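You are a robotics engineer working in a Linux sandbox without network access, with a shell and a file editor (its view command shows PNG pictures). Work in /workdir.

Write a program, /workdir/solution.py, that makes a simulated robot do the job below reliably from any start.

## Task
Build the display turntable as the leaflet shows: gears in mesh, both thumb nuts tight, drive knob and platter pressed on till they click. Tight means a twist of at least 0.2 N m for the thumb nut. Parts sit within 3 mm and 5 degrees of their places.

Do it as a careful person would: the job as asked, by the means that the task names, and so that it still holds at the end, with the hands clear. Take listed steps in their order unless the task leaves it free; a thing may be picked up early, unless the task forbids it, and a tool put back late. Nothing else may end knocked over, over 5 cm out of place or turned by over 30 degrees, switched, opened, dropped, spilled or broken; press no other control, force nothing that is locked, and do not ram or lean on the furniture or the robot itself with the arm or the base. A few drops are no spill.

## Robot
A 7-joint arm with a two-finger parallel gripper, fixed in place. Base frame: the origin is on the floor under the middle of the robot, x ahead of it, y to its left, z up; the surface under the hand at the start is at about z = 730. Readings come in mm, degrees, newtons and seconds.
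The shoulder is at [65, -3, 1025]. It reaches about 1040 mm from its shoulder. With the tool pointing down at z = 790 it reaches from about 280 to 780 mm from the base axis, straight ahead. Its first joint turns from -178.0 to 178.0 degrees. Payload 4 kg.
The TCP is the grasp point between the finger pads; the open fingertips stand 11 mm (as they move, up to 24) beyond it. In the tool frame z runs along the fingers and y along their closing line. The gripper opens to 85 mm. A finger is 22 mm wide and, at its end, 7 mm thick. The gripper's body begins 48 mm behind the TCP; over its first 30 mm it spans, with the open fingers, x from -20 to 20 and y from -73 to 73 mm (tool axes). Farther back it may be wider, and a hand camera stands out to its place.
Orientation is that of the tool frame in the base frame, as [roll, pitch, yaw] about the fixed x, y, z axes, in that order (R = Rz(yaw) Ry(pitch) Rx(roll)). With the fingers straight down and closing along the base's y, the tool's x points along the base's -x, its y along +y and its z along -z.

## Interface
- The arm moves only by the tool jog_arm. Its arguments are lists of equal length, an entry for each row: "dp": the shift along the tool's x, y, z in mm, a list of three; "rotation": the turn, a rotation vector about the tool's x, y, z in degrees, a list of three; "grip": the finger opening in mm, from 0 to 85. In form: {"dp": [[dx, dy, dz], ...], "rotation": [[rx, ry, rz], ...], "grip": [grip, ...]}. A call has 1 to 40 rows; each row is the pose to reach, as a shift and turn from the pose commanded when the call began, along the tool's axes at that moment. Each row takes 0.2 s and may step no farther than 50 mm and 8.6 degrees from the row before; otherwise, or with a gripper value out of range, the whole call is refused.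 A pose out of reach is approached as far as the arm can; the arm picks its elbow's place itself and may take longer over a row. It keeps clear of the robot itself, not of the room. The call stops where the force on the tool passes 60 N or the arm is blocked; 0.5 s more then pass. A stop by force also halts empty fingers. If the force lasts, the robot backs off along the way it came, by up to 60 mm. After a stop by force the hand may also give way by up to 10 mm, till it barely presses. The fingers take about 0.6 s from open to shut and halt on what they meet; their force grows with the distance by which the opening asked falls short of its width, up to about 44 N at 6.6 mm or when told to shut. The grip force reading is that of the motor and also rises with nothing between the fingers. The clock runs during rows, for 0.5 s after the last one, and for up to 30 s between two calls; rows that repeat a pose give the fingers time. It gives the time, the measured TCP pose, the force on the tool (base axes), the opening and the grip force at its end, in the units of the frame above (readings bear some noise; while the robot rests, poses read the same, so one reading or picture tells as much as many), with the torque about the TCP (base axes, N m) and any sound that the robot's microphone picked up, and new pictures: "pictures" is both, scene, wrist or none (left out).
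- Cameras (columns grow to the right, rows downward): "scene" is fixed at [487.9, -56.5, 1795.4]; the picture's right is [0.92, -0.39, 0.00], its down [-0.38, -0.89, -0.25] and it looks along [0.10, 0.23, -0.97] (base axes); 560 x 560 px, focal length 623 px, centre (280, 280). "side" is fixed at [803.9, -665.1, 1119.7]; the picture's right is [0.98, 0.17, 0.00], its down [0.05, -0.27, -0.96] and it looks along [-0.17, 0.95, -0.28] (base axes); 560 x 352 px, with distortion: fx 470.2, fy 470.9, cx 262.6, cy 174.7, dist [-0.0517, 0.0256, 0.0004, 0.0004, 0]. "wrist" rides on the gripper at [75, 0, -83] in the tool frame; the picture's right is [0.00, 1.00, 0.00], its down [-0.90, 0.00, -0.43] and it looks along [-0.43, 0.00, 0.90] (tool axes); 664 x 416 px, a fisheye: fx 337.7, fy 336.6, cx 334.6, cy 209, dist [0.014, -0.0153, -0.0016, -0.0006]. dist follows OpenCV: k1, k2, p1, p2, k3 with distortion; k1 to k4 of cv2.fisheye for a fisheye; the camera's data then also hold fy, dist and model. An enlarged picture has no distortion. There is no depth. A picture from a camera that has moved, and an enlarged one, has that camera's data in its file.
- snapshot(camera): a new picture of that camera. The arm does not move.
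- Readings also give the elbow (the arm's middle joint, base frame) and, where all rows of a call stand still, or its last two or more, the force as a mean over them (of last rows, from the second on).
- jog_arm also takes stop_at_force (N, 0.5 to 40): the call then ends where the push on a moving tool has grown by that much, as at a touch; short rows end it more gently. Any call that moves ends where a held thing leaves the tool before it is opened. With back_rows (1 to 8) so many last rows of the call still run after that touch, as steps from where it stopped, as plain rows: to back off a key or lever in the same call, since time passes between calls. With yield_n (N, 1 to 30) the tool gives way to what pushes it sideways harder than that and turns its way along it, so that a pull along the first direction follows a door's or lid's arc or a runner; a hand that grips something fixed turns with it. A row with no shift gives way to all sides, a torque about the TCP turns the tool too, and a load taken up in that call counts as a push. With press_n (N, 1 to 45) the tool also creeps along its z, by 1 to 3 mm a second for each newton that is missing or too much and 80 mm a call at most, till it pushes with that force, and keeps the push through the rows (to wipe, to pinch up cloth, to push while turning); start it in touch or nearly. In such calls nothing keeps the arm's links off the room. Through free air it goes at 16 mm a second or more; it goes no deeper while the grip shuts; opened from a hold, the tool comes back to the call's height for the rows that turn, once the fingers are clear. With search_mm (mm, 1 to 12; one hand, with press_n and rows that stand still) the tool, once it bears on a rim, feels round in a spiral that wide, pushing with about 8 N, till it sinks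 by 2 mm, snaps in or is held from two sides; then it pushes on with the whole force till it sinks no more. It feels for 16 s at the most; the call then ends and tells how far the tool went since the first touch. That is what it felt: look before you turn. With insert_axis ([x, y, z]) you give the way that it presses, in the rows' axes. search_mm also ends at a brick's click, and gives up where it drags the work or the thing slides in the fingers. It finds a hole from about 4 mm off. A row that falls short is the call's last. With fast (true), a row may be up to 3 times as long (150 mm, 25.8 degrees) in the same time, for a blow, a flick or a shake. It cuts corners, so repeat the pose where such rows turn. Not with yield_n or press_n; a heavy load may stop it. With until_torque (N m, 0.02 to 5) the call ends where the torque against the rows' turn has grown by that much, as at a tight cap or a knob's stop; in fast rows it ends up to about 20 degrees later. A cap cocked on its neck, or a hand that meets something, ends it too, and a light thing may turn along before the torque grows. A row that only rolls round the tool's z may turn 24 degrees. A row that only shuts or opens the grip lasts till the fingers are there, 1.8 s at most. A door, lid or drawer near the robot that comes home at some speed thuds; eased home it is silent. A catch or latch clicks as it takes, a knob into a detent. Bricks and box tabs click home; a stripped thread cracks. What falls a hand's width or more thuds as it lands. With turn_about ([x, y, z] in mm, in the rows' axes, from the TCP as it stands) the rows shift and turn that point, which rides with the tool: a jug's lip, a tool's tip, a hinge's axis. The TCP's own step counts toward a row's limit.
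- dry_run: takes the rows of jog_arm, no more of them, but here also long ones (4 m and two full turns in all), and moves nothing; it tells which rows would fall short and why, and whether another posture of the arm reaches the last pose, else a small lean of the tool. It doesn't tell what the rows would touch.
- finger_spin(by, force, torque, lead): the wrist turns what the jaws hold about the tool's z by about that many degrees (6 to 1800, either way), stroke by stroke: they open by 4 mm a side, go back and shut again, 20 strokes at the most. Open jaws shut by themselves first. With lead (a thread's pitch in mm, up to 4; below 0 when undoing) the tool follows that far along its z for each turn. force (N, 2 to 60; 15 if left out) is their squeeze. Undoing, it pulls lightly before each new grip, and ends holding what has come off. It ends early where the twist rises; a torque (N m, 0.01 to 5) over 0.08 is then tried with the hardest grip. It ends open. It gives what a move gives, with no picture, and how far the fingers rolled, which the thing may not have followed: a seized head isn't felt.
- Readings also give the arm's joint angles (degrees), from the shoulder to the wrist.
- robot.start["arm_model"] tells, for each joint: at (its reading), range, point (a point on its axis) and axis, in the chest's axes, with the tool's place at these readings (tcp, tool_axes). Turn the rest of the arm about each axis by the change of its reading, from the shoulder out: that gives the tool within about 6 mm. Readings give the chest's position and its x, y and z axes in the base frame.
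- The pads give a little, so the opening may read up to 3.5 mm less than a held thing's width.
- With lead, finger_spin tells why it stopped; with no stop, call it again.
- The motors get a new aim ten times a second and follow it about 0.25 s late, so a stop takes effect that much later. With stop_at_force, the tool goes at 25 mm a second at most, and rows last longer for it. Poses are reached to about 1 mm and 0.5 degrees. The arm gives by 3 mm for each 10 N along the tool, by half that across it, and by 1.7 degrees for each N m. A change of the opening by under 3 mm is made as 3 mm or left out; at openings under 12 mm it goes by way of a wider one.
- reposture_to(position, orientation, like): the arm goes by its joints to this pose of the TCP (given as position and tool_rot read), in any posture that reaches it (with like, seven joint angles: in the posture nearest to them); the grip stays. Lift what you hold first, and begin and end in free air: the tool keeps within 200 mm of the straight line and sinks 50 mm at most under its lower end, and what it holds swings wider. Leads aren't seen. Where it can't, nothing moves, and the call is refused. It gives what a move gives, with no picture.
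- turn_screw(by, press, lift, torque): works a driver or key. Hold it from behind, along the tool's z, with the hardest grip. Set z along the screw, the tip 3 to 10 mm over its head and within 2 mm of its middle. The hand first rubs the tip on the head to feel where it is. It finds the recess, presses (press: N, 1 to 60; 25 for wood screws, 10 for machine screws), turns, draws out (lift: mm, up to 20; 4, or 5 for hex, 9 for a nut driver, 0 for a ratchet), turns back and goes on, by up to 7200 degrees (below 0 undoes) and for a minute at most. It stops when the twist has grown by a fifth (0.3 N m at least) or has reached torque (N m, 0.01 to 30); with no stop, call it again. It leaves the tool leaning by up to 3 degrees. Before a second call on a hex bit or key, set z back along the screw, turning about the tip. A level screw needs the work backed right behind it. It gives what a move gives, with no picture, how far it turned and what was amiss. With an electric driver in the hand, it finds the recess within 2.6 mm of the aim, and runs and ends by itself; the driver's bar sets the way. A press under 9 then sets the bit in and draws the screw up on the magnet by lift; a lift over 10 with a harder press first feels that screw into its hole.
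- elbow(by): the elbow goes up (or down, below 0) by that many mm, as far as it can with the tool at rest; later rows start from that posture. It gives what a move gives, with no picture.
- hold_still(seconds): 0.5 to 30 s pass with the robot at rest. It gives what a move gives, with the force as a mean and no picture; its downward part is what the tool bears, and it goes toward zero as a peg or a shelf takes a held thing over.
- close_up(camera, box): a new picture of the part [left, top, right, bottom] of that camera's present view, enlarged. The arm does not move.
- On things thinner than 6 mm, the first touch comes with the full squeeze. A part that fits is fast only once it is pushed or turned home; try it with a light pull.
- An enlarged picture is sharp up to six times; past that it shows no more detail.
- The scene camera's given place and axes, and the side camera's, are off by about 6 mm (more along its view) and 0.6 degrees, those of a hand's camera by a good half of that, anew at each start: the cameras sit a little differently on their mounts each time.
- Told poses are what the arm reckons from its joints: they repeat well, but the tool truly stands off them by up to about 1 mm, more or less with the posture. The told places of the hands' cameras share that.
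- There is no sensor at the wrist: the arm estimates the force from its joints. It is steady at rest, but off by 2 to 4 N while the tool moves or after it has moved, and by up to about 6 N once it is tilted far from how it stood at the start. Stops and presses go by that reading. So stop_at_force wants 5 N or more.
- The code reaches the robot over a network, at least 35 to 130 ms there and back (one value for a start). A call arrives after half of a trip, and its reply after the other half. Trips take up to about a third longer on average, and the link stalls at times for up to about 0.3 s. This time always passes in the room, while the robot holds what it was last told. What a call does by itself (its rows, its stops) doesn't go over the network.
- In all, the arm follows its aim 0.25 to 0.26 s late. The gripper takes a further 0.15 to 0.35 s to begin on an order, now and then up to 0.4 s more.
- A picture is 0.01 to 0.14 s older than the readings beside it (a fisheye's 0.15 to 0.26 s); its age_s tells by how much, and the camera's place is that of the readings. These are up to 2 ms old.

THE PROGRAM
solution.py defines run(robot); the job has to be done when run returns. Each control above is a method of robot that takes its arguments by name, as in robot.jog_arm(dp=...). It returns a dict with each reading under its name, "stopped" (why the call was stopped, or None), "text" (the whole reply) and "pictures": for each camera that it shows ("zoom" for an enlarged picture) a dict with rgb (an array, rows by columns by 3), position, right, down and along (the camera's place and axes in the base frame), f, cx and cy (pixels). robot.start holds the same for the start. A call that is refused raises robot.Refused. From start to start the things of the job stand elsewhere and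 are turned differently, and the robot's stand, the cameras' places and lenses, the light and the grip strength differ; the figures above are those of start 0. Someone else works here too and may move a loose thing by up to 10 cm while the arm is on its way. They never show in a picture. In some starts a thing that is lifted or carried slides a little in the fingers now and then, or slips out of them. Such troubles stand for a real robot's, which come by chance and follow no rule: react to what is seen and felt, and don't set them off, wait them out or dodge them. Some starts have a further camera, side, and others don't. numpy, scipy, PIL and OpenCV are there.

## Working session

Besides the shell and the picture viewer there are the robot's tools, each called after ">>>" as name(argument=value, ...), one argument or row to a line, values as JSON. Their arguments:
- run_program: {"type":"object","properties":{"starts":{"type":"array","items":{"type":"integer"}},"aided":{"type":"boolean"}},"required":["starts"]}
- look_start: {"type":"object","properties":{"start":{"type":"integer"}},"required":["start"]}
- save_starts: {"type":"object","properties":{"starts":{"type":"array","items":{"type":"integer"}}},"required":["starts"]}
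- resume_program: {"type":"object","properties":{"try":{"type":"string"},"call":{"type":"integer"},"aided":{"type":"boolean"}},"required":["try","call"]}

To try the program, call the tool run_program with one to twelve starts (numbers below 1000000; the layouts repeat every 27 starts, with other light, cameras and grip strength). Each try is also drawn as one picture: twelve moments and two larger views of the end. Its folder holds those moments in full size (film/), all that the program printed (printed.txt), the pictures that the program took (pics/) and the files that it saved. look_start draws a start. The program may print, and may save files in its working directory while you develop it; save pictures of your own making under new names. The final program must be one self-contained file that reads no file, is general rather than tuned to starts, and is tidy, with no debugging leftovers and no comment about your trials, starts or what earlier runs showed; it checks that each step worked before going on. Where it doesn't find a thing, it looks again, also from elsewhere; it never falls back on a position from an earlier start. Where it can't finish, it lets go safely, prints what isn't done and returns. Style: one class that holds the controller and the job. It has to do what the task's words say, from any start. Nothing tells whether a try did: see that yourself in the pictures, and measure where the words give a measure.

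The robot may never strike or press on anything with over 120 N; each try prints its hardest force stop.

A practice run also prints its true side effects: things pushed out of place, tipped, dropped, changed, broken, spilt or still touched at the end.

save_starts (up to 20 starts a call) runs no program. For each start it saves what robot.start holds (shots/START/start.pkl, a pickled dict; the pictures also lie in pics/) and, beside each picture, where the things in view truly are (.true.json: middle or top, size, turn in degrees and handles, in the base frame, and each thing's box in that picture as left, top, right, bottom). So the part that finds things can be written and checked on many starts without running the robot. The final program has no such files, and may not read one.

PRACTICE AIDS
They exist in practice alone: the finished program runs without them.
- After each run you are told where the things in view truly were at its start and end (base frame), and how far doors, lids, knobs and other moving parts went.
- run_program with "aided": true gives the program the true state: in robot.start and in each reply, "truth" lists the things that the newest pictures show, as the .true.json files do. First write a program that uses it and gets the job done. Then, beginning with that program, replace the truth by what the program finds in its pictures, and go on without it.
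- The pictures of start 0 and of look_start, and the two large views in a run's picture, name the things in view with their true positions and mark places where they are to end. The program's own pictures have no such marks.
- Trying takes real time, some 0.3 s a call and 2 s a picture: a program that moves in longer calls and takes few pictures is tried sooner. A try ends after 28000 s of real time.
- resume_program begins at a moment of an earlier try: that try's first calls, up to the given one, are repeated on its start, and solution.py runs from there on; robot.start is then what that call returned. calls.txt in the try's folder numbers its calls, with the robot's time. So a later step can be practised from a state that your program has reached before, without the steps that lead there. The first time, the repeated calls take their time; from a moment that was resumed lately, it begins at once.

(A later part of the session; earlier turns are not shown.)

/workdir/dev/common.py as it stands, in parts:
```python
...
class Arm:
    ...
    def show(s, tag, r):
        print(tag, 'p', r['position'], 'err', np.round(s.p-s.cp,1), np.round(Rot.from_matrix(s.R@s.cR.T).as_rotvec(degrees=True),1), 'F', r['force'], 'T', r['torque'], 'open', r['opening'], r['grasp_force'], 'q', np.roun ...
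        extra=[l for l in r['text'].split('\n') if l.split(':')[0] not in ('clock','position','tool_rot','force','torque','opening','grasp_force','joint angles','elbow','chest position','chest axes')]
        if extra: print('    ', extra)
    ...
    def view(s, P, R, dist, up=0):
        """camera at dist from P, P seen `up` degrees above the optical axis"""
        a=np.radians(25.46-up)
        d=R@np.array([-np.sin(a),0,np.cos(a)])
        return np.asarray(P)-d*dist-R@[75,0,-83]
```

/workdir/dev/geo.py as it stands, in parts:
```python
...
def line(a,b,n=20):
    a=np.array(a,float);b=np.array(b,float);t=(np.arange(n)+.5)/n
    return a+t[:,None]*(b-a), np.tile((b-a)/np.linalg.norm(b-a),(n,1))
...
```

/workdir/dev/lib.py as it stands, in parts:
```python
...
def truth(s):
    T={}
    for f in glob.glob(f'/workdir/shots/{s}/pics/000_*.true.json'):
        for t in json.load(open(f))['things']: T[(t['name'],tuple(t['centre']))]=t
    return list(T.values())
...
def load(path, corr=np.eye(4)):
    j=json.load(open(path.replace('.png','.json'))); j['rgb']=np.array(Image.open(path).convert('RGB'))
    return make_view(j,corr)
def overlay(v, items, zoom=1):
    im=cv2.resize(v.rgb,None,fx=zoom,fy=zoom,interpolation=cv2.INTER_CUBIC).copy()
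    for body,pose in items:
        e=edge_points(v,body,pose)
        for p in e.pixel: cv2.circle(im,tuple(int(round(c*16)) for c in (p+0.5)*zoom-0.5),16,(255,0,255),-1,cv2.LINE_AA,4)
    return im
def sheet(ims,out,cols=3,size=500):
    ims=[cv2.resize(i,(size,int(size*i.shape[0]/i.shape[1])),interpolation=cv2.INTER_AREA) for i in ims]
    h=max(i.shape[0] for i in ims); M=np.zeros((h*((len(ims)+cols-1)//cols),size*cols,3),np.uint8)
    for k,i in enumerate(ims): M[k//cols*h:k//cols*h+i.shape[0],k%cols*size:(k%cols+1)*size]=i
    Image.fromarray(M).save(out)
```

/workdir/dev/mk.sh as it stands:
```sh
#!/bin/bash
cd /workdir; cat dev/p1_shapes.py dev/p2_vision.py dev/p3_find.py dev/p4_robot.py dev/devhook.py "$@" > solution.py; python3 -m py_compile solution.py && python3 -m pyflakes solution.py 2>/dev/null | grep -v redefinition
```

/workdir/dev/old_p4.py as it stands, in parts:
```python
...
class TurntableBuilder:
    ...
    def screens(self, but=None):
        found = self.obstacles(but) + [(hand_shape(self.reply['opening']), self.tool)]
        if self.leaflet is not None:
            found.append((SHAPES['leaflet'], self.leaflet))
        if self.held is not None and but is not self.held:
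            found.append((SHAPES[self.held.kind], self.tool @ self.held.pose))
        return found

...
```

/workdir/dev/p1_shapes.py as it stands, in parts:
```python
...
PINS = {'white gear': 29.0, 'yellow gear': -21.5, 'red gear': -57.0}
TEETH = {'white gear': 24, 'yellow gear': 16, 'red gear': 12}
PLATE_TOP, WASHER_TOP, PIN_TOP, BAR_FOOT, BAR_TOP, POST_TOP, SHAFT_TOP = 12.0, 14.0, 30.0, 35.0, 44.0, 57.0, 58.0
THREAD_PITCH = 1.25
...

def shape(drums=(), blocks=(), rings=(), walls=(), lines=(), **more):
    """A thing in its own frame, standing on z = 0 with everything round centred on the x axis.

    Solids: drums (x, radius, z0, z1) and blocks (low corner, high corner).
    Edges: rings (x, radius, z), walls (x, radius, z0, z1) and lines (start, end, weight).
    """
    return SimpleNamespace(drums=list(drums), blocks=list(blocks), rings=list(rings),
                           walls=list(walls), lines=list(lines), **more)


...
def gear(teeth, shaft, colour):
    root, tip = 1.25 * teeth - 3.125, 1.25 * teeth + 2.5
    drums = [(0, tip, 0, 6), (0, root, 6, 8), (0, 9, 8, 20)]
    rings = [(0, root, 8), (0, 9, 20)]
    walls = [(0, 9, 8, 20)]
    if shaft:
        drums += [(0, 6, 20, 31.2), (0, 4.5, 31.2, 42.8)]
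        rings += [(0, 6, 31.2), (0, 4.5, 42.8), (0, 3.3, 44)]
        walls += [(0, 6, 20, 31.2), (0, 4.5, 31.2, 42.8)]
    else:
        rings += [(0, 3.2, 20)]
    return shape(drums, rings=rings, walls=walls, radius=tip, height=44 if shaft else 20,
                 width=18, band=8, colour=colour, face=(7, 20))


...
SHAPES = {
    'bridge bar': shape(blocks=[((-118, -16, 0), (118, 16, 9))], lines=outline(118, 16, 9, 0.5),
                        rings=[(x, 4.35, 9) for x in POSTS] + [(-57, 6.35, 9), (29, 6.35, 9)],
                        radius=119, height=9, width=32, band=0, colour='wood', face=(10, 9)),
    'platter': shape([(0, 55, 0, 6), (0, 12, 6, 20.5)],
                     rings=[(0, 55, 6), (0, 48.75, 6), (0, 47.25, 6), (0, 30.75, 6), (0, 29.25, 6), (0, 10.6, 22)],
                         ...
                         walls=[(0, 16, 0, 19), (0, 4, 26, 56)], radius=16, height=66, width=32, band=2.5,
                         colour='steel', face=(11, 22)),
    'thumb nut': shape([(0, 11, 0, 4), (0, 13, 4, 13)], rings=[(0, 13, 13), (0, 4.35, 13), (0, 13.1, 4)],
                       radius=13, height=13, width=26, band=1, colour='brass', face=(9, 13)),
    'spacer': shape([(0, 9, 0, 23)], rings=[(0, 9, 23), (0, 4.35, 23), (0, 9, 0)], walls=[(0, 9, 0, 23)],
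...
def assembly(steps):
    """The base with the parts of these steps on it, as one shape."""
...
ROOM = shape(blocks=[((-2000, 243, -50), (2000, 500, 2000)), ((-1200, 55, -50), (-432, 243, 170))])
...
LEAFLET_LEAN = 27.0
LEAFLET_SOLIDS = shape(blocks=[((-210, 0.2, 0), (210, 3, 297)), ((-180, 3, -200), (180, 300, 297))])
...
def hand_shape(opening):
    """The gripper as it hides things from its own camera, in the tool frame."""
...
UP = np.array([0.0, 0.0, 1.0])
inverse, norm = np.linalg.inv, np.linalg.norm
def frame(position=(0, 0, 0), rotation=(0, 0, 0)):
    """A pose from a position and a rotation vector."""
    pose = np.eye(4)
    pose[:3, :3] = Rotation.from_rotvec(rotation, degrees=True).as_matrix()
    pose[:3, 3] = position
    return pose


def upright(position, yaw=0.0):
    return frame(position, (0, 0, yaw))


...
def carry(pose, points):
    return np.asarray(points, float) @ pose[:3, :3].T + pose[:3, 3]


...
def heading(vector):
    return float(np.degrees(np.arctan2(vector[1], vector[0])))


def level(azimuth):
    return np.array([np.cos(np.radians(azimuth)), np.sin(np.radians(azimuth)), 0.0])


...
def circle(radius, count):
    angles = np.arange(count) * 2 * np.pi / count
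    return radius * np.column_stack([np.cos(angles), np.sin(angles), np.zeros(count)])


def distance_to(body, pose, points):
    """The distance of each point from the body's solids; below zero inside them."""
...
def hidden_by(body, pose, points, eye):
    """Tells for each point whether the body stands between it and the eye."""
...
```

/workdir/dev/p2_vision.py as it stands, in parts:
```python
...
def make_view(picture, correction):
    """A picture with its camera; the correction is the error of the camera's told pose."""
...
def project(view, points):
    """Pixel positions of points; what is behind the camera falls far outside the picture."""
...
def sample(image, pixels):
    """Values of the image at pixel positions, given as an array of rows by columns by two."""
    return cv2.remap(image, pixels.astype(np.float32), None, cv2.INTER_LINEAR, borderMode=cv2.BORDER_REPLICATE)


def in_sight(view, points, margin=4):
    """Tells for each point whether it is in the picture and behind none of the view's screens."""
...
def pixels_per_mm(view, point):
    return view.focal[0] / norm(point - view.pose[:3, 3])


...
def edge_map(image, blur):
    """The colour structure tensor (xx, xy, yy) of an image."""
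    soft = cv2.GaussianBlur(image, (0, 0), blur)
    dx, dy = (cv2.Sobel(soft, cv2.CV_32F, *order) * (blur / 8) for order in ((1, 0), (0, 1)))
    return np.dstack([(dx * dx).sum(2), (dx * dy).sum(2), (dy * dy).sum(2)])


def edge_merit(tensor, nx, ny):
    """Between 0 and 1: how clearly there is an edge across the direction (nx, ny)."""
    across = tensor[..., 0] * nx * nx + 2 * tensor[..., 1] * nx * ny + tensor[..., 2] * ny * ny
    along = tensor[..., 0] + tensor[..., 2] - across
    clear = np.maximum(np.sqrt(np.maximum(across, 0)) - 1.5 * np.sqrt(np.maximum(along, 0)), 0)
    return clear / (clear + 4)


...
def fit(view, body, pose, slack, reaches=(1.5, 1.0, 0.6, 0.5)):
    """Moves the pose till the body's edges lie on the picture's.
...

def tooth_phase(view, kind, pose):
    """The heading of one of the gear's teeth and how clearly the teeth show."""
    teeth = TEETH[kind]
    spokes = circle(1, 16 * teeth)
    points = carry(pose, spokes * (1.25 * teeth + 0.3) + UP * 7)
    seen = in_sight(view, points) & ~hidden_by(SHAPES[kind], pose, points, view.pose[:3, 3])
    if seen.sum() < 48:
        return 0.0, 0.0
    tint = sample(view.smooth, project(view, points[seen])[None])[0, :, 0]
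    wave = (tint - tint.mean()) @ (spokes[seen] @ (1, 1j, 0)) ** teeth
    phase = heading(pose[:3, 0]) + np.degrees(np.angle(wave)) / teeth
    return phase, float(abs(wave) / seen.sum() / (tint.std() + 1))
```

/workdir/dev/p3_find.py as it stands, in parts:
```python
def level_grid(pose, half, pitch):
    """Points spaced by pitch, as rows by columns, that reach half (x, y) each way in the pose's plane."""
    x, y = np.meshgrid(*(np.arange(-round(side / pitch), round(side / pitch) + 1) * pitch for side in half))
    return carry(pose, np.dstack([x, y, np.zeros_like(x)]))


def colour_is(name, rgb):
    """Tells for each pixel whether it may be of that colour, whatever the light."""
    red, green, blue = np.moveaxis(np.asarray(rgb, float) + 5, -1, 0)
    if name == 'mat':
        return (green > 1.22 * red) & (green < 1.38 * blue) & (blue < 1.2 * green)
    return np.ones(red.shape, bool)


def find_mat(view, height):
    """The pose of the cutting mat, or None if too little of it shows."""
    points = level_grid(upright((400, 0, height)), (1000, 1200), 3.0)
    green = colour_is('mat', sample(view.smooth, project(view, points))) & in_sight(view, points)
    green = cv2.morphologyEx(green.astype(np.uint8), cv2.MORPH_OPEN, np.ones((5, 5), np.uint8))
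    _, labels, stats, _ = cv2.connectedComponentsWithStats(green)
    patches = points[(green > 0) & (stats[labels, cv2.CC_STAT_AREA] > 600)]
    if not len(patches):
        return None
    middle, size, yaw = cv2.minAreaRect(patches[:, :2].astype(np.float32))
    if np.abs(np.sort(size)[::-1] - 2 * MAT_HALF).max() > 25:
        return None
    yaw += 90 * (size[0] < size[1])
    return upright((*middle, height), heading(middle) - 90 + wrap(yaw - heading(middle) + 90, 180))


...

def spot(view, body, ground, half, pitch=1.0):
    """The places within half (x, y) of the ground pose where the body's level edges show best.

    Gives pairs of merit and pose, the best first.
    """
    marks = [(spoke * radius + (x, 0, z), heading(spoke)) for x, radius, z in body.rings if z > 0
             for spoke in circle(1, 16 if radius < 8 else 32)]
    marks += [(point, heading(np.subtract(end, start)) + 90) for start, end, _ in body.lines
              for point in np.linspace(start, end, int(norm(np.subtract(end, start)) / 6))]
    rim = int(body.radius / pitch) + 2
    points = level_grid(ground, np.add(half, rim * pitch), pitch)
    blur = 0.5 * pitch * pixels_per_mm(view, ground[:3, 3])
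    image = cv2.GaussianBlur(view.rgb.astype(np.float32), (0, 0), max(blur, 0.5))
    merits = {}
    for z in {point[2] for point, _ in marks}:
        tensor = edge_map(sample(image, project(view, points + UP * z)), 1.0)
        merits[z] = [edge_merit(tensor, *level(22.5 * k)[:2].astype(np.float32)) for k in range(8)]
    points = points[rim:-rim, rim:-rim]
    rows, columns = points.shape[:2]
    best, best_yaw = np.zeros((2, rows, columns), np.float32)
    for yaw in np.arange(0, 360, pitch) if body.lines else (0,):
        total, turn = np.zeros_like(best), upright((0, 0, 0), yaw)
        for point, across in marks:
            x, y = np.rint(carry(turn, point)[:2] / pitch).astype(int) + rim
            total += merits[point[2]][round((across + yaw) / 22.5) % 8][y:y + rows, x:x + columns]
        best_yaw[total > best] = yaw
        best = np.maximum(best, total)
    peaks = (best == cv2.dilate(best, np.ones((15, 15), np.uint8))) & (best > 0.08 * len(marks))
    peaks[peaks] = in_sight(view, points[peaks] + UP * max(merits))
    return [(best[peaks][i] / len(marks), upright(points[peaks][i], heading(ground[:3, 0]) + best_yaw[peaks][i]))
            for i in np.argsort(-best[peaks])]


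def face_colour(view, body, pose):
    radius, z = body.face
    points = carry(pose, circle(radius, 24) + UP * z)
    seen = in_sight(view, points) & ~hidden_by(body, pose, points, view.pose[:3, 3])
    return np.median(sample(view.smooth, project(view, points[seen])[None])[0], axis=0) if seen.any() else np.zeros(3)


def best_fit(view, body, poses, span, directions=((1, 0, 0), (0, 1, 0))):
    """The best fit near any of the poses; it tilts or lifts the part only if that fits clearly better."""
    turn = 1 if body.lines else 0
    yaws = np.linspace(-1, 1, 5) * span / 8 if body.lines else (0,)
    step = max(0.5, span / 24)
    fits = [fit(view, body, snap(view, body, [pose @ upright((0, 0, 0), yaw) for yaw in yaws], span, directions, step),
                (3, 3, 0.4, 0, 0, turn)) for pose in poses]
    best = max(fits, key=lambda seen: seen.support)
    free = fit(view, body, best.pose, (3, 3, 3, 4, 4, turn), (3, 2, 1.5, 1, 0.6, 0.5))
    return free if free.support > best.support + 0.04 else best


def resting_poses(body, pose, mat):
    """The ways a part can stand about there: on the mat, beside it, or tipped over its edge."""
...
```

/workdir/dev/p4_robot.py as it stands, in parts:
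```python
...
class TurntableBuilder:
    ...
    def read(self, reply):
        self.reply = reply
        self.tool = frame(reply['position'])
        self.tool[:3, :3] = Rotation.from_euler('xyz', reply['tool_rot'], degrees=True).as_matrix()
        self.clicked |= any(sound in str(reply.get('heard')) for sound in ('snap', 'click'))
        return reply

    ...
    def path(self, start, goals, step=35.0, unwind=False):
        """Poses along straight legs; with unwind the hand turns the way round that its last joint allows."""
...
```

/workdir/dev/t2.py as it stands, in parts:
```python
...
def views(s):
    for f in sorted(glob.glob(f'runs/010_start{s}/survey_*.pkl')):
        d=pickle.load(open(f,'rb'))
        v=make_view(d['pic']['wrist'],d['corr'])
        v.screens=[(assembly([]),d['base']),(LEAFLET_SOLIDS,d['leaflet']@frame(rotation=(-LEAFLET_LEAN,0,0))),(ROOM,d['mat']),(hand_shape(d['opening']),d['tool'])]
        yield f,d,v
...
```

```bash
cd /workdir; for r in 003 004 005 006 007 008; do echo $r $(ls runs/${r}_start0/pics/*zoom.png 2>/dev/null| wc -l); done; cat dev/mont.py; grep -n "gear" runs/008_start0/printed.txt | head -30; ls runs/008_start0/pics | head -50
```

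```text
003 15
004 5
005 55
006 36
007 4
008 29
import sys, glob, numpy as np
from PIL import Image, ImageDraw
def mont(files, out, cols=3, size=500):
    ims=[]
    for f in files:
        im=Image.open(f).convert('RGB'); s=size/max(im.size); im=im.resize((int(im.size[0]*s),int(im.size[1]*s)),Image.LANCZOS)
        ImageDraw.Draw(im).text((3,3),f.split('/')[-1],fill=(255,0,255)); ims.append(im)
    h=max(i.size[1] for i in ims); rows=(len(ims)+cols-1)//cols
    M=Image.new('RGB',(size*cols,h*rows))
    for k,im in enumerate(ims): M.paste(im,((k%cols)*size,(k//cols)*h))
    M.save(out)
if __name__=='__main__':
    mont(sys.argv[4:], sys.argv[1], int(sys.argv[2]), int(sys.argv[3]))
16:[15] plan white gear 44.85 0 43.10 34
18:[17] loose white gear <(486.86 425.01 732.37 | yaw -141.00 tip 0.01 -0.11) sup 0.92 n 187>
24:[23] held white gear <(594.73 237.07 812.68 | yaw -126.00 tip -0.43 0.07) sup 0.87 n 131> (-0.97 0.28 34.42 | yaw -174.20 tip 0.25 0.41) (-0.66 0.00 34.53 | yaw -174.20 tip 0.17 0.02)
33:[29] plan yellow gear 52.69 0 36.89 34
35:[31] loose yellow gear <(362.97 398.22 732.22 | yaw -141.00 tip 0.03 -0.06) sup 0.90 n 133>
41:[37] held yellow gear <(637.66 211.99 812.18 | yaw -134.20 tip 0.36 0.31) sup 0.87 n 68> (-1.05 0.03 34.83 | yaw -166.10 tip -0.34 0.05) (-0.40 0.00 34.88 | yaw -166.10 tip 0.03 0.14)
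51:[43] plan red gear 52.26 0 29.21 34
53:[45] loose red gear <(455.64 512.10 732.49 | yaw 70.00 tip 0.08 -0.09) sup 0.90 n 172>
59:[51] held red gear <(668.62 194.27 812.02 | yaw 77.50 tip -0.56 0.06) sup 0.79 n 119> (-0.32 0.35 34.28 | yaw -17.50 tip 0.32 0.12) (-0.24 0.00 34.01 | yaw -17.50 tip 0.13 -0.22)
000_scene.json
000_scene.png
000_side.json
000_side.png
000_wrist.json
000_wrist.png
001_scene.json
001_scene.png
003_zoom.json
003_zoom.png
006_zoom.json
006_zoom.png
009_zoom.json
009_zoom.png
011_zoom.json
011_zoom.png
014_zoom.json
014_zoom.png
016_zoom.json
016_zoom.png
019_zoom.json
019_zoom.png
021_zoom.json
021_zoom.png
029_zoom.json
029_zoom.png
030_zoom.json
030_zoom.png
039_zoom.json
039_zoom.png
047_zoom.json
047_zoom.png
048_zoom.json
048_zoom.png
058_zoom.json
058_zoom.png
066_zoom.json
066_zoom.png
067_zoom.json
067_zoom.png
076_zoom.json
076_zoom.png
083_zoom.json
083_zoom.png
084_zoom.json
084_zoom.png
094_zoom.json
094_zoom.png
101_zoom.json
101_zoom.png
```

```bash
cd /workdir; P=runs/008_start0/pics; python3 dev/mont.py pics/m_gears.png 3 600 $P/021_zoom.png $P/029_zoom.png $P/039_zoom.png $P/047_zoom.png $P/058_zoom.png $P/066_zoom.png; python3 -c "
from PIL import Image
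print(Image.open('$P/021_zoom.png').size)"
```

```text
(664, 664)
```

View /workdir/pics/m_gears.png

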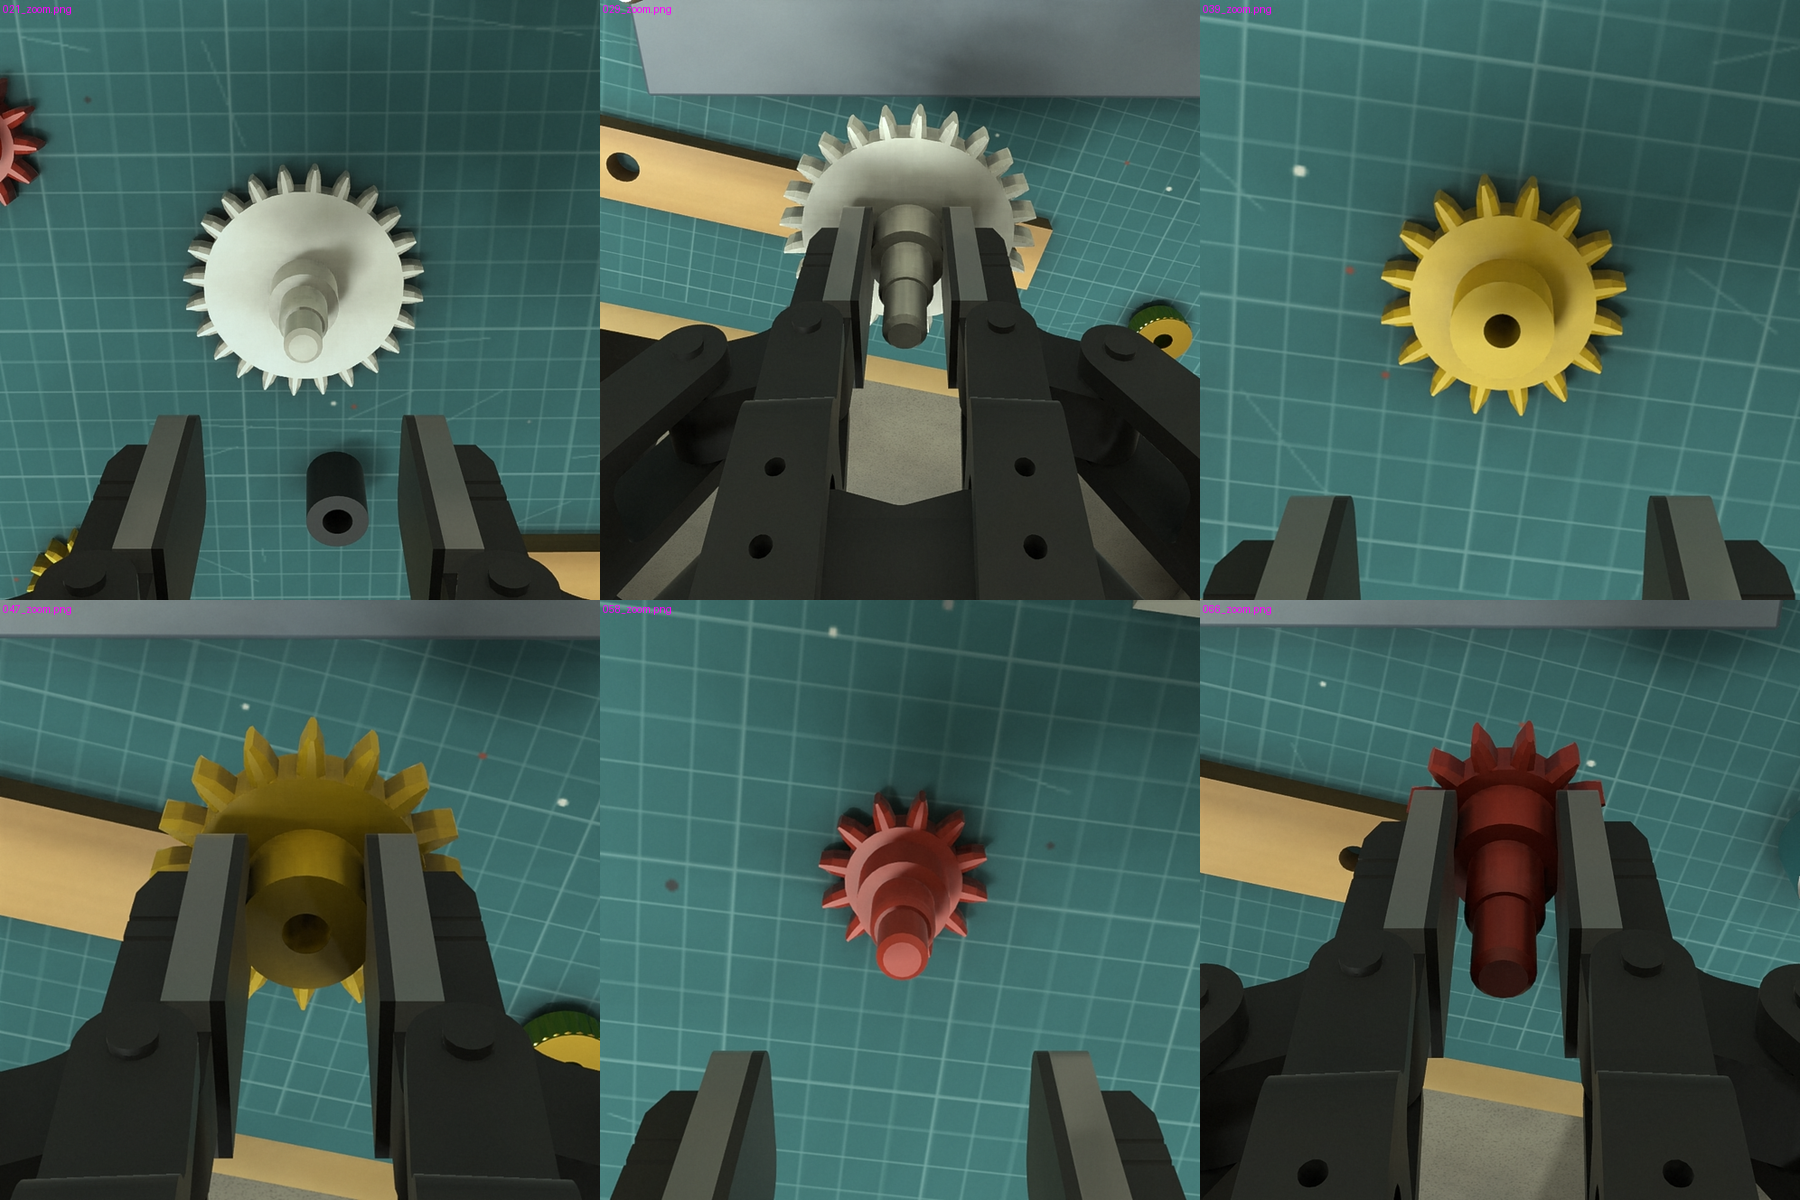

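```bash
cd /workdir; cat > dev/t3.py <<'EOF'
import sys; sys.path.insert(0,'dev')
from t2 import *
ims=[]
for s,name in ((4,'290_90'),(18,'290_90'),(18,'-290_90'),(4,'-290_90')):
    for f,d,v in views(s):
        if f.endswith('survey_'+name+'.pkl'):
            items=[(SHAPES[t['name']],upright((*t['centre'][:2],t['foot_top_z'][0]),t['yaw'])) for t in truth(s) if t['name'] in ('model mount','white gear')]
            ims.append(overlay(v,items,2))
            print(s,[(np.round(carry(inverse(d['mat']),p[:3,3])), np.round(carry(inverse(d['leaflet']),p[:3,3]))) for b,p in items])
sheet(ims,'pics/t3.png',2,900)
EOF
python3 dev/t3.py
```

```text
4 [(array([-259.,   22.,    0.]), array([-292.,  -23.,    0.])), (array([313., -50.,   0.]), array([280., -91.,   0.]))]
18 [(array([-313.,  -24.,   -0.]), array([-363.,  -77.,   -0.])), (array([348., 165.,  -3.]), array([293., 127.,  -3.]))]
18 [(array([-313.,  -24.,   -0.]), array([-363.,  -77.,   -0.])), (array([348., 165.,  -3.]), array([293., 127.,  -3.]))]
4 [(array([-259.,   22.,    0.]), array([-292.,  -23.,    0.])), (array([313., -50.,   0.]), array([280., -91.,   0.]))]
```

View /workdir/pics/t3.png

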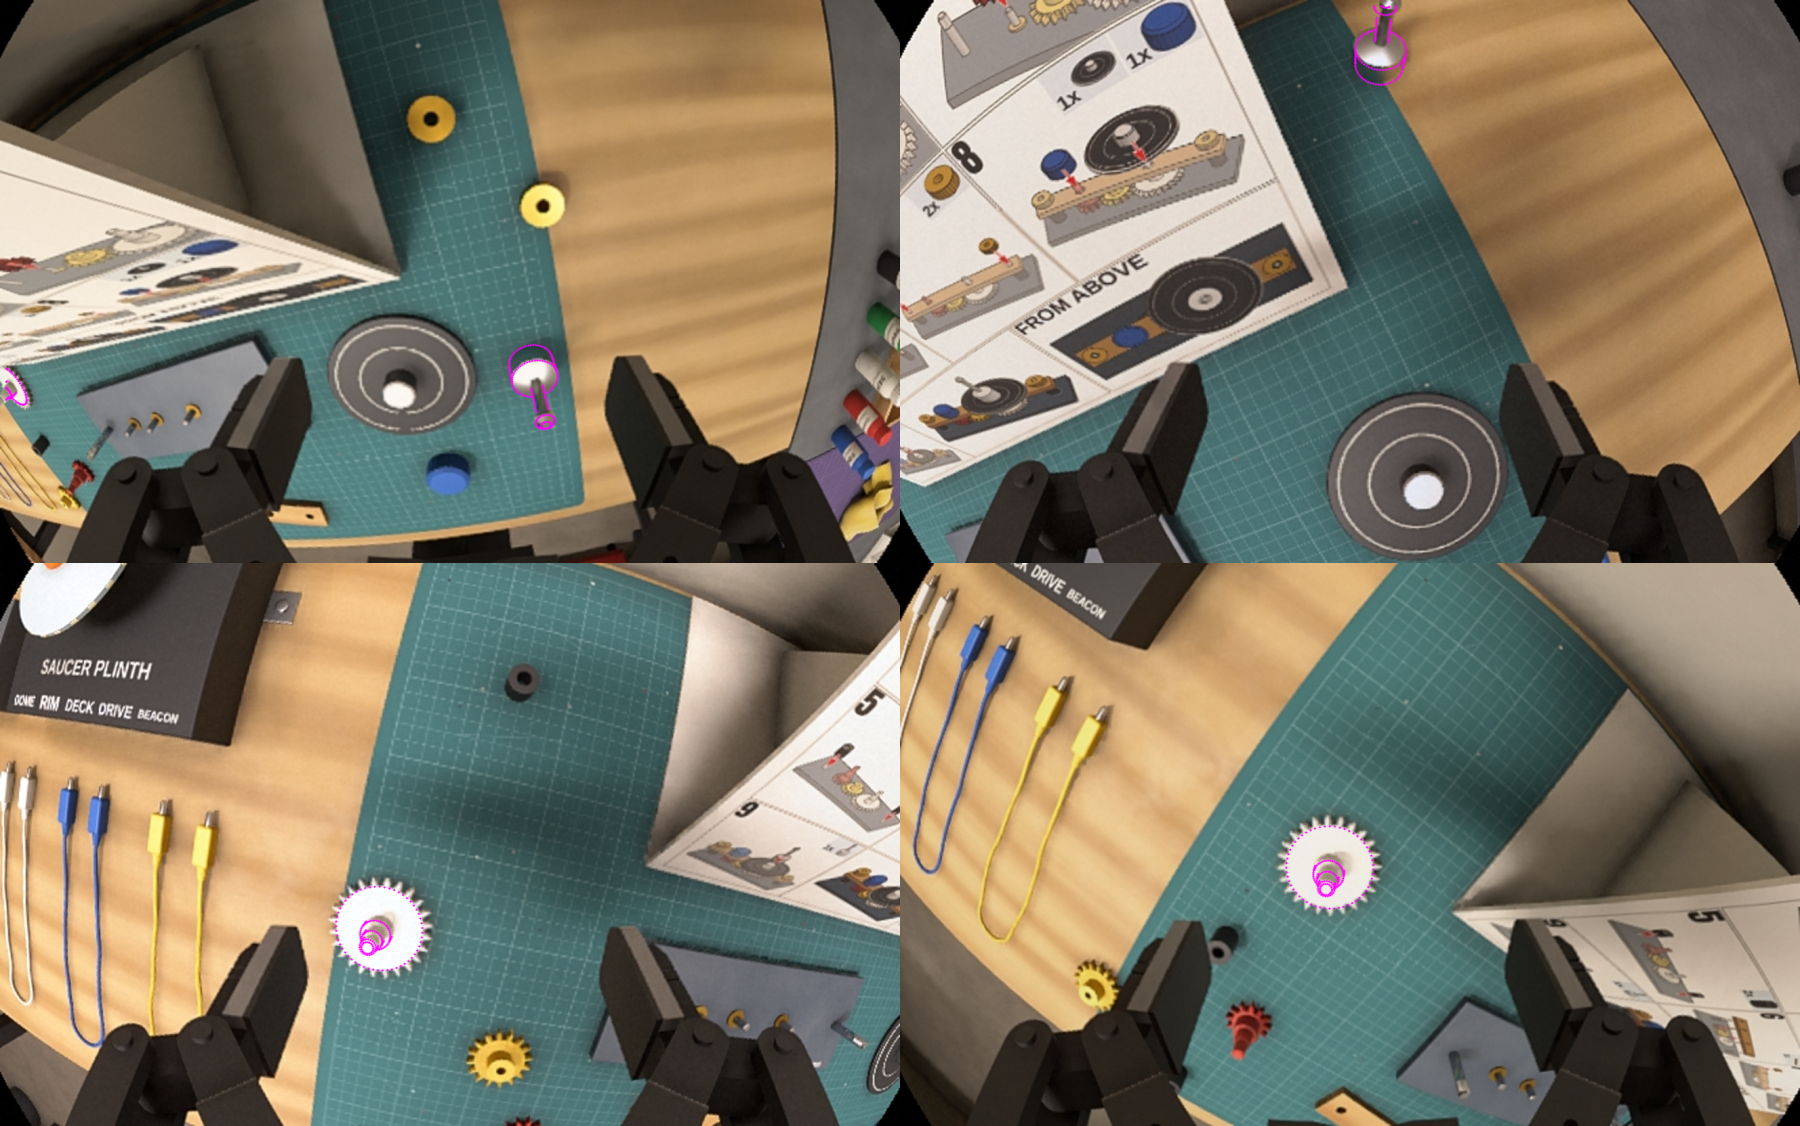

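```bash
cd /workdir; python3 - <<'EOF'
import re
p='dev/p3_find.py'; s=open(p).read()
old=s[s.index('def colour_is'):s.index('def find_mat')]
new='''def colour_is(name, rgb):
    """Tells for each pixel whether it may be of that colour, whatever the light."""
    red, green, blue = channels = np.moveaxis(np.asarray(rgb, float) + 5, -1, 0)
    most, least = channels.max(axis=0), channels.min(axis=0)
    return {'mat': (green > 1.22 * red) & (green < 1.38 * blue) & (blue < 1.2 * green),
            'white': (least > 70) & (most < 1.5 * least),
            'yellow': (red > 0.9 * green) & (red < 1.6 * green) & ((green > 1.25 * blue) | (green > 245)),
            'red': red > 1.25 * green,
            'blue': (blue > 1.25 * red) & (blue > 1.15 * green),
            'dark': (most < 185) & (most < 1.4 * least),
            'wood': (red > 1.2 * blue) & (red < 1.6 * green),
            'metal': (red > 0.75 * most) & (red < 1.6 * green)}[name]


'''
s=s.replace(old,new)
old=s[s.index('def spot'):s.index('def best_fit')]
new='''def spot(view, body, ground, half, pitch=1.0):
    """The places within half (x, y) of the ground pose where the body's level edges show best.

    Gives pairs of merit and pose, the best first.
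    """
    marks = [(spoke * radius + (x, 0, z), heading(spoke)) for x, radius, z in body.rings if z > 0
             for spoke in circle(1, 16 if radius < 8 else 32)]
    marks += [(point, heading(np.subtract(end, start)) + 90) for start, end, _ in body.lines
              for point in np.linspace(start, end, int(norm(np.subtract(end, start)) / 6))]
    marks += [(point + UP * 7, heading(point) + 90) for point in circle(1.25 * body.teeth, 5 * body.teeth)]
    rim = int(body.radius / pitch) + 2
    points = level_grid(ground, np.add(half, rim * pitch), pitch)
    blur = 0.5 * pitch * pixels_per_mm(view, ground[:3, 3])
    image = cv2.GaussianBlur(view.rgb.astype(np.float32), (0, 0), max(blur, 0.5))
    merits = {}
    for z in {point[2] for point, _ in marks}:
        tensor = edge_map(sample(image, project(view, points + UP * z)), 1.0)
        merits[z] = [edge_merit(tensor, *level(22.5 * k)[:2].astype(np.float32)) for k in range(8)]
    points = points[rim:-rim, rim:-rim]
    rows, columns = points.shape[:2]
    best, best_yaw = np.zeros((2, rows, columns), np.float32)
    for yaw in np.arange(0, 360, pitch) if body.lines else (0,):
        total, turn = np.zeros_like(best), upright((0, 0, 0), yaw)
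        for point, across in marks:
            x, y = np.rint(carry(turn, point)[:2] / pitch).astype(int) + rim
            total += merits[point[2]][round((across + yaw) / 22.5) % 8][y:y + rows, x:x + columns]
        best_yaw[total > best] = yaw
        best = np.maximum(best, total)
    peaks = (best == cv2.dilate(best, np.ones((15, 15), np.uint8))) & (best > 0.08 * len(marks))
    peaks[peaks] = in_sight(view, points[peaks] + UP * min(merits))
    return [(best[peaks][i] / len(marks), upright(points[peaks][i], heading(ground[:3, 0]) + best_yaw[peaks][i]))
            for i in np.argsort(-best[peaks])]


def face_colour(view, body, pose):
    radius, z = body.face
    points = carry(pose, circle(radius, 24) + UP * z)
    seen = in_sight(view, points) & ~hidden_by(body, pose, points, view.pose[:3, 3])
    return np.median(sample(view.smooth, project(view, points[seen])[None])[0], axis=0) if seen.any() else np.zeros(3)


def likeness(view, body, seen):
    """Between 0 and 1: how well the fitted part is borne out by its colour, its edges and its teeth."""
    if not colour_is(body.colour, face_colour(view, body, seen.pose)):
        return 0.0
    if body.teeth:
        return min(1.0, 0.5 * seen.support + tooth_phase(view, body, seen.pose)[1])
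    return seen.support ** 2 if body.lines else seen.support


'''
s=s.replace(old,new)
open(p,'w').write(s)

p='dev/p2_vision.py'; s=open(p).read()
old=s[s.index('def tooth_phase'):]
new='''def tooth_phase(view, body, pose):
    """The heading of one of the gear's teeth and how clearly the teeth show."""
    spokes = circle(1, 16 * body.teeth)
    points = carry(pose, spokes * (1.25 * body.teeth + 0.3) + UP * 7)
    seen = in_sight(view, points) & ~hidden_by(body, pose, points, view.pose[:3, 3])
    if seen.sum() < 48:
        return 0.0, 0.0
    tint = sample(view.smooth, project(view, points[seen])[None])[0, :, 0]
    wave = (tint - tint.mean()) @ (spokes[seen] @ (1, 1j, 0)) ** body.teeth
    phase = heading(pose[:3, 0]) + np.degrees(np.angle(wave)) / body.teeth
    return phase, float(abs(wave) / seen.sum() / (tint.std() + 1))


'''
s=s.replace(old,new); open(p,'w').write(s)

p='dev/p1_shapes.py'; s=open(p).read()
s=s.replace("def shape(drums=(), blocks=(), rings=(), walls=(), lines=(), **more):","def shape(drums=(), blocks=(), rings=(), walls=(), lines=(), teeth=0, **more):")
s=s.replace("walls=list(walls), lines=list(lines), **more)","walls=list(walls), lines=list(lines), teeth=teeth, **more)")
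s=s.replace("""    return shape(drums, rings=rings, walls=walls, radius=tip, height=44 if shaft else 20,
                 width=18, band=8, colour=colour, face=(7, 20))""","""    return shape(drums, rings=rings, walls=walls, teeth=teeth, radius=tip, height=44 if shaft else 20,
                 width=18, band=8, colour=colour, face=(root - 1.5, 8))""")
s=s.replace("TEETH = {'white gear': 24, 'yellow gear': 16, 'red gear': 12}\n","")
s=s.replace("colour='steel'","colour='metal'").replace("colour='brass'","colour='metal'")
s=s.replace("angles = np.arange(count) * 2 * np.pi / count","angles = np.linspace(0, 2 * np.pi, count, endpoint=False)")
open(p,'w').write(s)
EOF
cat > dev/t2.py <<'EOF'
import sys; sys.path.insert(0,'dev')
from lib import *
import lib
def views(s):
    for f in sorted(glob.glob(f'runs/010_start{s}/survey_*.pkl')):
        d=pickle.load(open(f,'rb'))
        v=make_view(d['pic']['wrist'],d['corr'])
        v.screens=[(assembly([]),d['base']),(LEAFLET_SOLIDS,d['leaflet']@frame(rotation=(-LEAFLET_LEAN,0,0))),(ROOM,d['mat']),(hand_shape(d['opening']),d['tool'])]
        yield f,d,v
if __name__=='__main__':
  for s in map(int,sys.argv[1:]):
    T=truth(s); ims=[]
    for f,d,v in views(s):
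        ground=upright((*d['place'][:2],d['mat'][2,3]),heading(d['mat'][:3,0])); items=[]
        t0=time.time(); line=[]
        for kind,body in SHAPES.items():
            c=spot(v,body,ground,(220,220),2.5 if body.lines else 1.0)
            c=[(m,p) for m,p in c if min(distance_to(*o,carry(p,[UP*5]))[0] for o in v.screens[:3])>body.width/4 and colour_is(body.colour,face_colour(v,body,p))][:8]
            tr=[np.array(t['centre'][:2]) for t in T if t['name']==kind]
            inview=[p for p in tr if np.abs(carry(inverse(ground),[*p,732])[:2]).max()<220 and in_sight(v,np.array([[*p,740.]]))[0]]
            hit=[False]*len(inview); out=[]
            for rank,(m,pose) in enumerate(c):
                seen=fit(v,body,pose,(3,3,0,0,0,1 if body.lines else 0),(2,1.5,1))
                dist=min(norm(p-seen.pose[:2,3]) for p in tr)
                for i,p in enumerate(inview):
                    if norm(p-seen.pose[:2,3])<5: hit[i]=True
                L=likeness(v,body,seen)
                if dist<5 or L>0.5:
                    out.append(f"{'T' if dist<5 else 'f'}#{rank} m{m:.2f} s{seen.support:.2f} L{L:.2f}"+(f" d{dist:.1f}" if 1.5<dist<5 else ''))
                if seen.support>0.6: items.append((body,seen.pose))
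            if out or not all(hit): line.append(f"{kind} {'MISS' if not all(hit) else ''} "+' | '.join(out))
        print(s,f.split('survey_')[1][:-4],' ;  '.join(line))
        ims.append(overlay(v,items,2))
    sheet(ims,f'pics/t2_{s}.png',2,900)
EOF
python3 dev/t2.py 2 4 11 18
```

```text
2 -230_-120 bridge bar  f#0 m0.59 s0.71 L0.50 ;  white gear  T#0 m0.43 s0.71 L1.00 ;  red gear  T#0 m0.35 s0.80 L0.88 ;  thumb nut  f#3 m0.34 s0.55 L0.55 ;  spacer  T#0 m0.77 s0.95 L0.95
2 -290_90 white gear  T#0 m0.33 s0.71 L0.95 d1.6 ;  model mount  f#0 m0.46 s0.54 L0.54 ;  thumb nut  f#2 m0.31 s0.62 L0.62 | f#7 m0.28 s0.51 L0.51 ;  spacer  T#0 m0.64 s0.92 L0.92 | f#1 m0.50 s0.54 L0.54 | f#2 m0.34 s0.56 L0.56 | f#3 m0.31 s0.57 L0.57
2 0_-180 bridge bar  T#0 m0.86 s1.00 L1.00 ;  yellow gear  T#0 m0.41 s0.67 L0.67 ;  red gear  T#1 m0.35 s0.83 L0.93 ;  thumb nut  T#0 m0.77 s0.90 L0.90 ;  spacer  f#3 m0.33 s0.54 L0.54 | f#4 m0.31 s0.52 L0.52 | f#5 m0.30 s0.54 L0.54
2 230_-120 drive knob  T#0 m0.80 s0.89 L0.89 ;  model mount  f#1 m0.40 s0.50 L0.50 ;  thumb nut  T#0 m0.83 s0.80 L0.80 | T#1 m0.76 s0.92 L0.92 d2.4
2 290_90 platter  T#0 m0.75 s0.65 L0.65 ;  model mount  T#0 m0.85 s0.90 L0.90
4 -230_-120 bridge bar  T#0 m0.58 s1.00 L1.00 ;  yellow gear  T#0 m0.44 s0.71 L0.62 ;  red gear  T#0 m0.36 s0.74 L0.97 ;  spacer  T#0 m0.75 s0.95 L0.95 | T#1 m0.73 s0.99 L0.99
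4 -290_90 white gear  T#0 m0.31 s0.62 L0.96 ;  red gear  T#0 m0.32 s0.88 L0.82 ;  spacer  T#0 m0.67 s0.94 L0.94
4 0_-180 bridge bar  T#0 m0.82 s1.00 L1.00 ;  platter  T#0 m0.75 s0.66 L0.66 d2.7
4 230_-120 platter  T#0 m0.68 s0.99 L0.99 ;  drive knob  T#0 m0.79 s0.90 L0.90 ;  model mount  T#0 m0.72 s0.88 L0.88
4 290_90 platter  T#0 m0.72 s0.70 L0.70 d2.0 ;  model mount MISS  ;  thumb nut  T#0 m0.90 s1.00 L1.00 | T#1 m0.86 s0.89 L0.89
11 -230_-120 white gear  T#0 m0.41 s0.78 L1.00 ;  yellow gear  T#0 m0.44 s0.89 L1.00 ;  thumb nut  f#3 m0.41 s0.50 L0.50 ;  spacer  T#0 m0.75 s0.95 L0.95 | T#1 m0.64 s1.00 L1.00 | f#2 m0.49 s0.59 L0.59 | f#3 m0.29 s0.66 L0.66
11 -290_90 white gear  T#0 m0.36 s0.70 L0.94 ;  red gear  T#0 m0.37 s0.75 L0.88 ;  model mount  f#0 m0.43 s0.52 L0.52 ;  spacer  T#0 m0.75 s1.00 L1.00 | T#1 m0.73 s0.97 L0.97
11 0_-180 bridge bar  T#0 m0.85 s1.00 L1.00 ;  model mount  f#5 m0.38 s0.53 L0.53 ;  thumb nut  T#0 m0.74 s1.00 L1.00 | f#4 m0.35 s0.50 L0.50 ;  spacer  T#0 m0.75 s0.97 L0.97 | f#2 m0.51 s0.56 L0.56
11 230_-120 model mount  f#2 m0.38 s0.51 L0.51 ;  thumb nut  T#0 m0.91 s0.81 L0.81 | T#1 m0.78 s0.93 L0.93
11 290_90 drive knob  T#0 m0.73 s0.97 L0.97 ;  model mount  T#0 m0.74 s0.88 L0.88 ;  thumb nut  T#0 m0.72 s0.96 L0.96 | f#2 m0.37 s0.56 L0.56
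18 -230_-120 white gear  T#0 m0.28 s0.74 L0.88 ;  yellow gear  T#0 m0.36 s0.93 L1.00 ;  red gear  T#1 m0.33 s0.81 L0.94 ;  spacer  T#0 m0.70 s0.97 L0.97 | f#2 m0.39 s0.65 L0.65 | f#5 m0.31 s0.52 L0.52
18 -290_90 white gear  T#0 m0.35 s0.63 L0.84 ;  yellow gear  T#0 m0.40 s0.94 L1.00 ;  model mount  f#0 m0.41 s0.51 L0.51 ;  spacer  T#0 m0.68 s0.99 L0.99 | f#4 m0.28 s0.54 L0.54
18 0_-180 bridge bar  T#0 m0.82 s1.00 L1.00 ;  yellow gear  T#0 m0.41 s0.95 L1.00 ;  red gear  T#1 m0.35 s0.85 L0.90 | f#2 m0.32 s0.62 L0.52 ;  model mount  f#4 m0.41 s0.57 L0.57 ;  thumb nut  T#0 m0.70 s0.96 L0.96 ;  spacer  T#0 m0.67 s0.93 L0.93
18 230_-120 platter  T#0 m0.76 s0.98 L0.98 ;  drive knob  T#0 m0.74 s0.86 L0.86 ;  thumb nut  T#0 m0.76 s0.97 L0.97 | T#2 m0.66 s0.93 L0.93
18 290_90 platter  T#0 m0.76 s0.93 L0.93 ;  model mount  T#0 m0.40 s0.49 L0.49
```

```bash
cd /workdir; cat > dev/t3.py <<'EOF'
import sys; sys.path.insert(0,'dev')
from t2 import *
ims=[]
for s,name in ((4,'290_90'),(18,'290_90'),(11,'290_90'),(4,'230_-120'),(2,'290_90')):
    for f,d,v in views(s):
        if f.endswith('survey_'+name+'.pkl'):
            t=[t for t in truth(s) if t['name']=='model mount'][0]; body=SHAPES['model mount']
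            P=upright((*t['centre'][:2],732),t['yaw'])
            ground=upright((*d['place'][:2],d['mat'][2,3]),heading(d['mat'][:3,0]))
            c=spot(v,body,ground,(220,220))
            for r,(m,p) in enumerate(c):
                if norm(p[:2,3]-P[:2,3])<10: 
                    seen=fit(v,body,p,(3,3,0,0,0,0),(2,1.5,1)); b=best_fit(v,body,resting_poses(body,p,d['mat']),3)
                    print(s,r,m,p[:2,3]-P[:2,3],face_colour(v,body,p),seen.support,b.support,t['tilt'])
            im=overlay(v,[(body,P)],5); x,y=(project(v,P[:3,3]+UP*30)*5).astype(int)
            raw=cv2.resize(v.rgb,None,fx=5,fy=5,interpolation=cv2.INTER_CUBIC)
            for I in (raw,im):
                I=np.pad(I,((250,250),(250,250),(0,0))); ims.append(I[y:y+500,x:x+500])
sheet(ims,'pics/t3.png',4,420)
EOF
python3 dev/t3.py
```

```text
4 1 0.5175663 [4.70394409 0.89548085] [235.53229 227.35141 219.84947] 0.4034090909090909 0.8465909090909091 0
18 0 0.4021529 [-0.90029366 -0.18392091] [135.17534 118.84267 104.48934] 0.48905109489051096 0.8518518518518519 6
11 0 0.73712265 [-0.50426275  0.61120052] [224.49582 219.53067 203.77269] 0.875 0.88125 0
4 0 0.72276103 [0.70394409 0.89548085] [179.73792 167.74988 157.54712] 0.88125 0.88125 0
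2 0 0.84544307 [-0.31801574  0.37501971] [208.25981 187.48862 166.96208] 0.896551724137931 0.896551724137931 0
```

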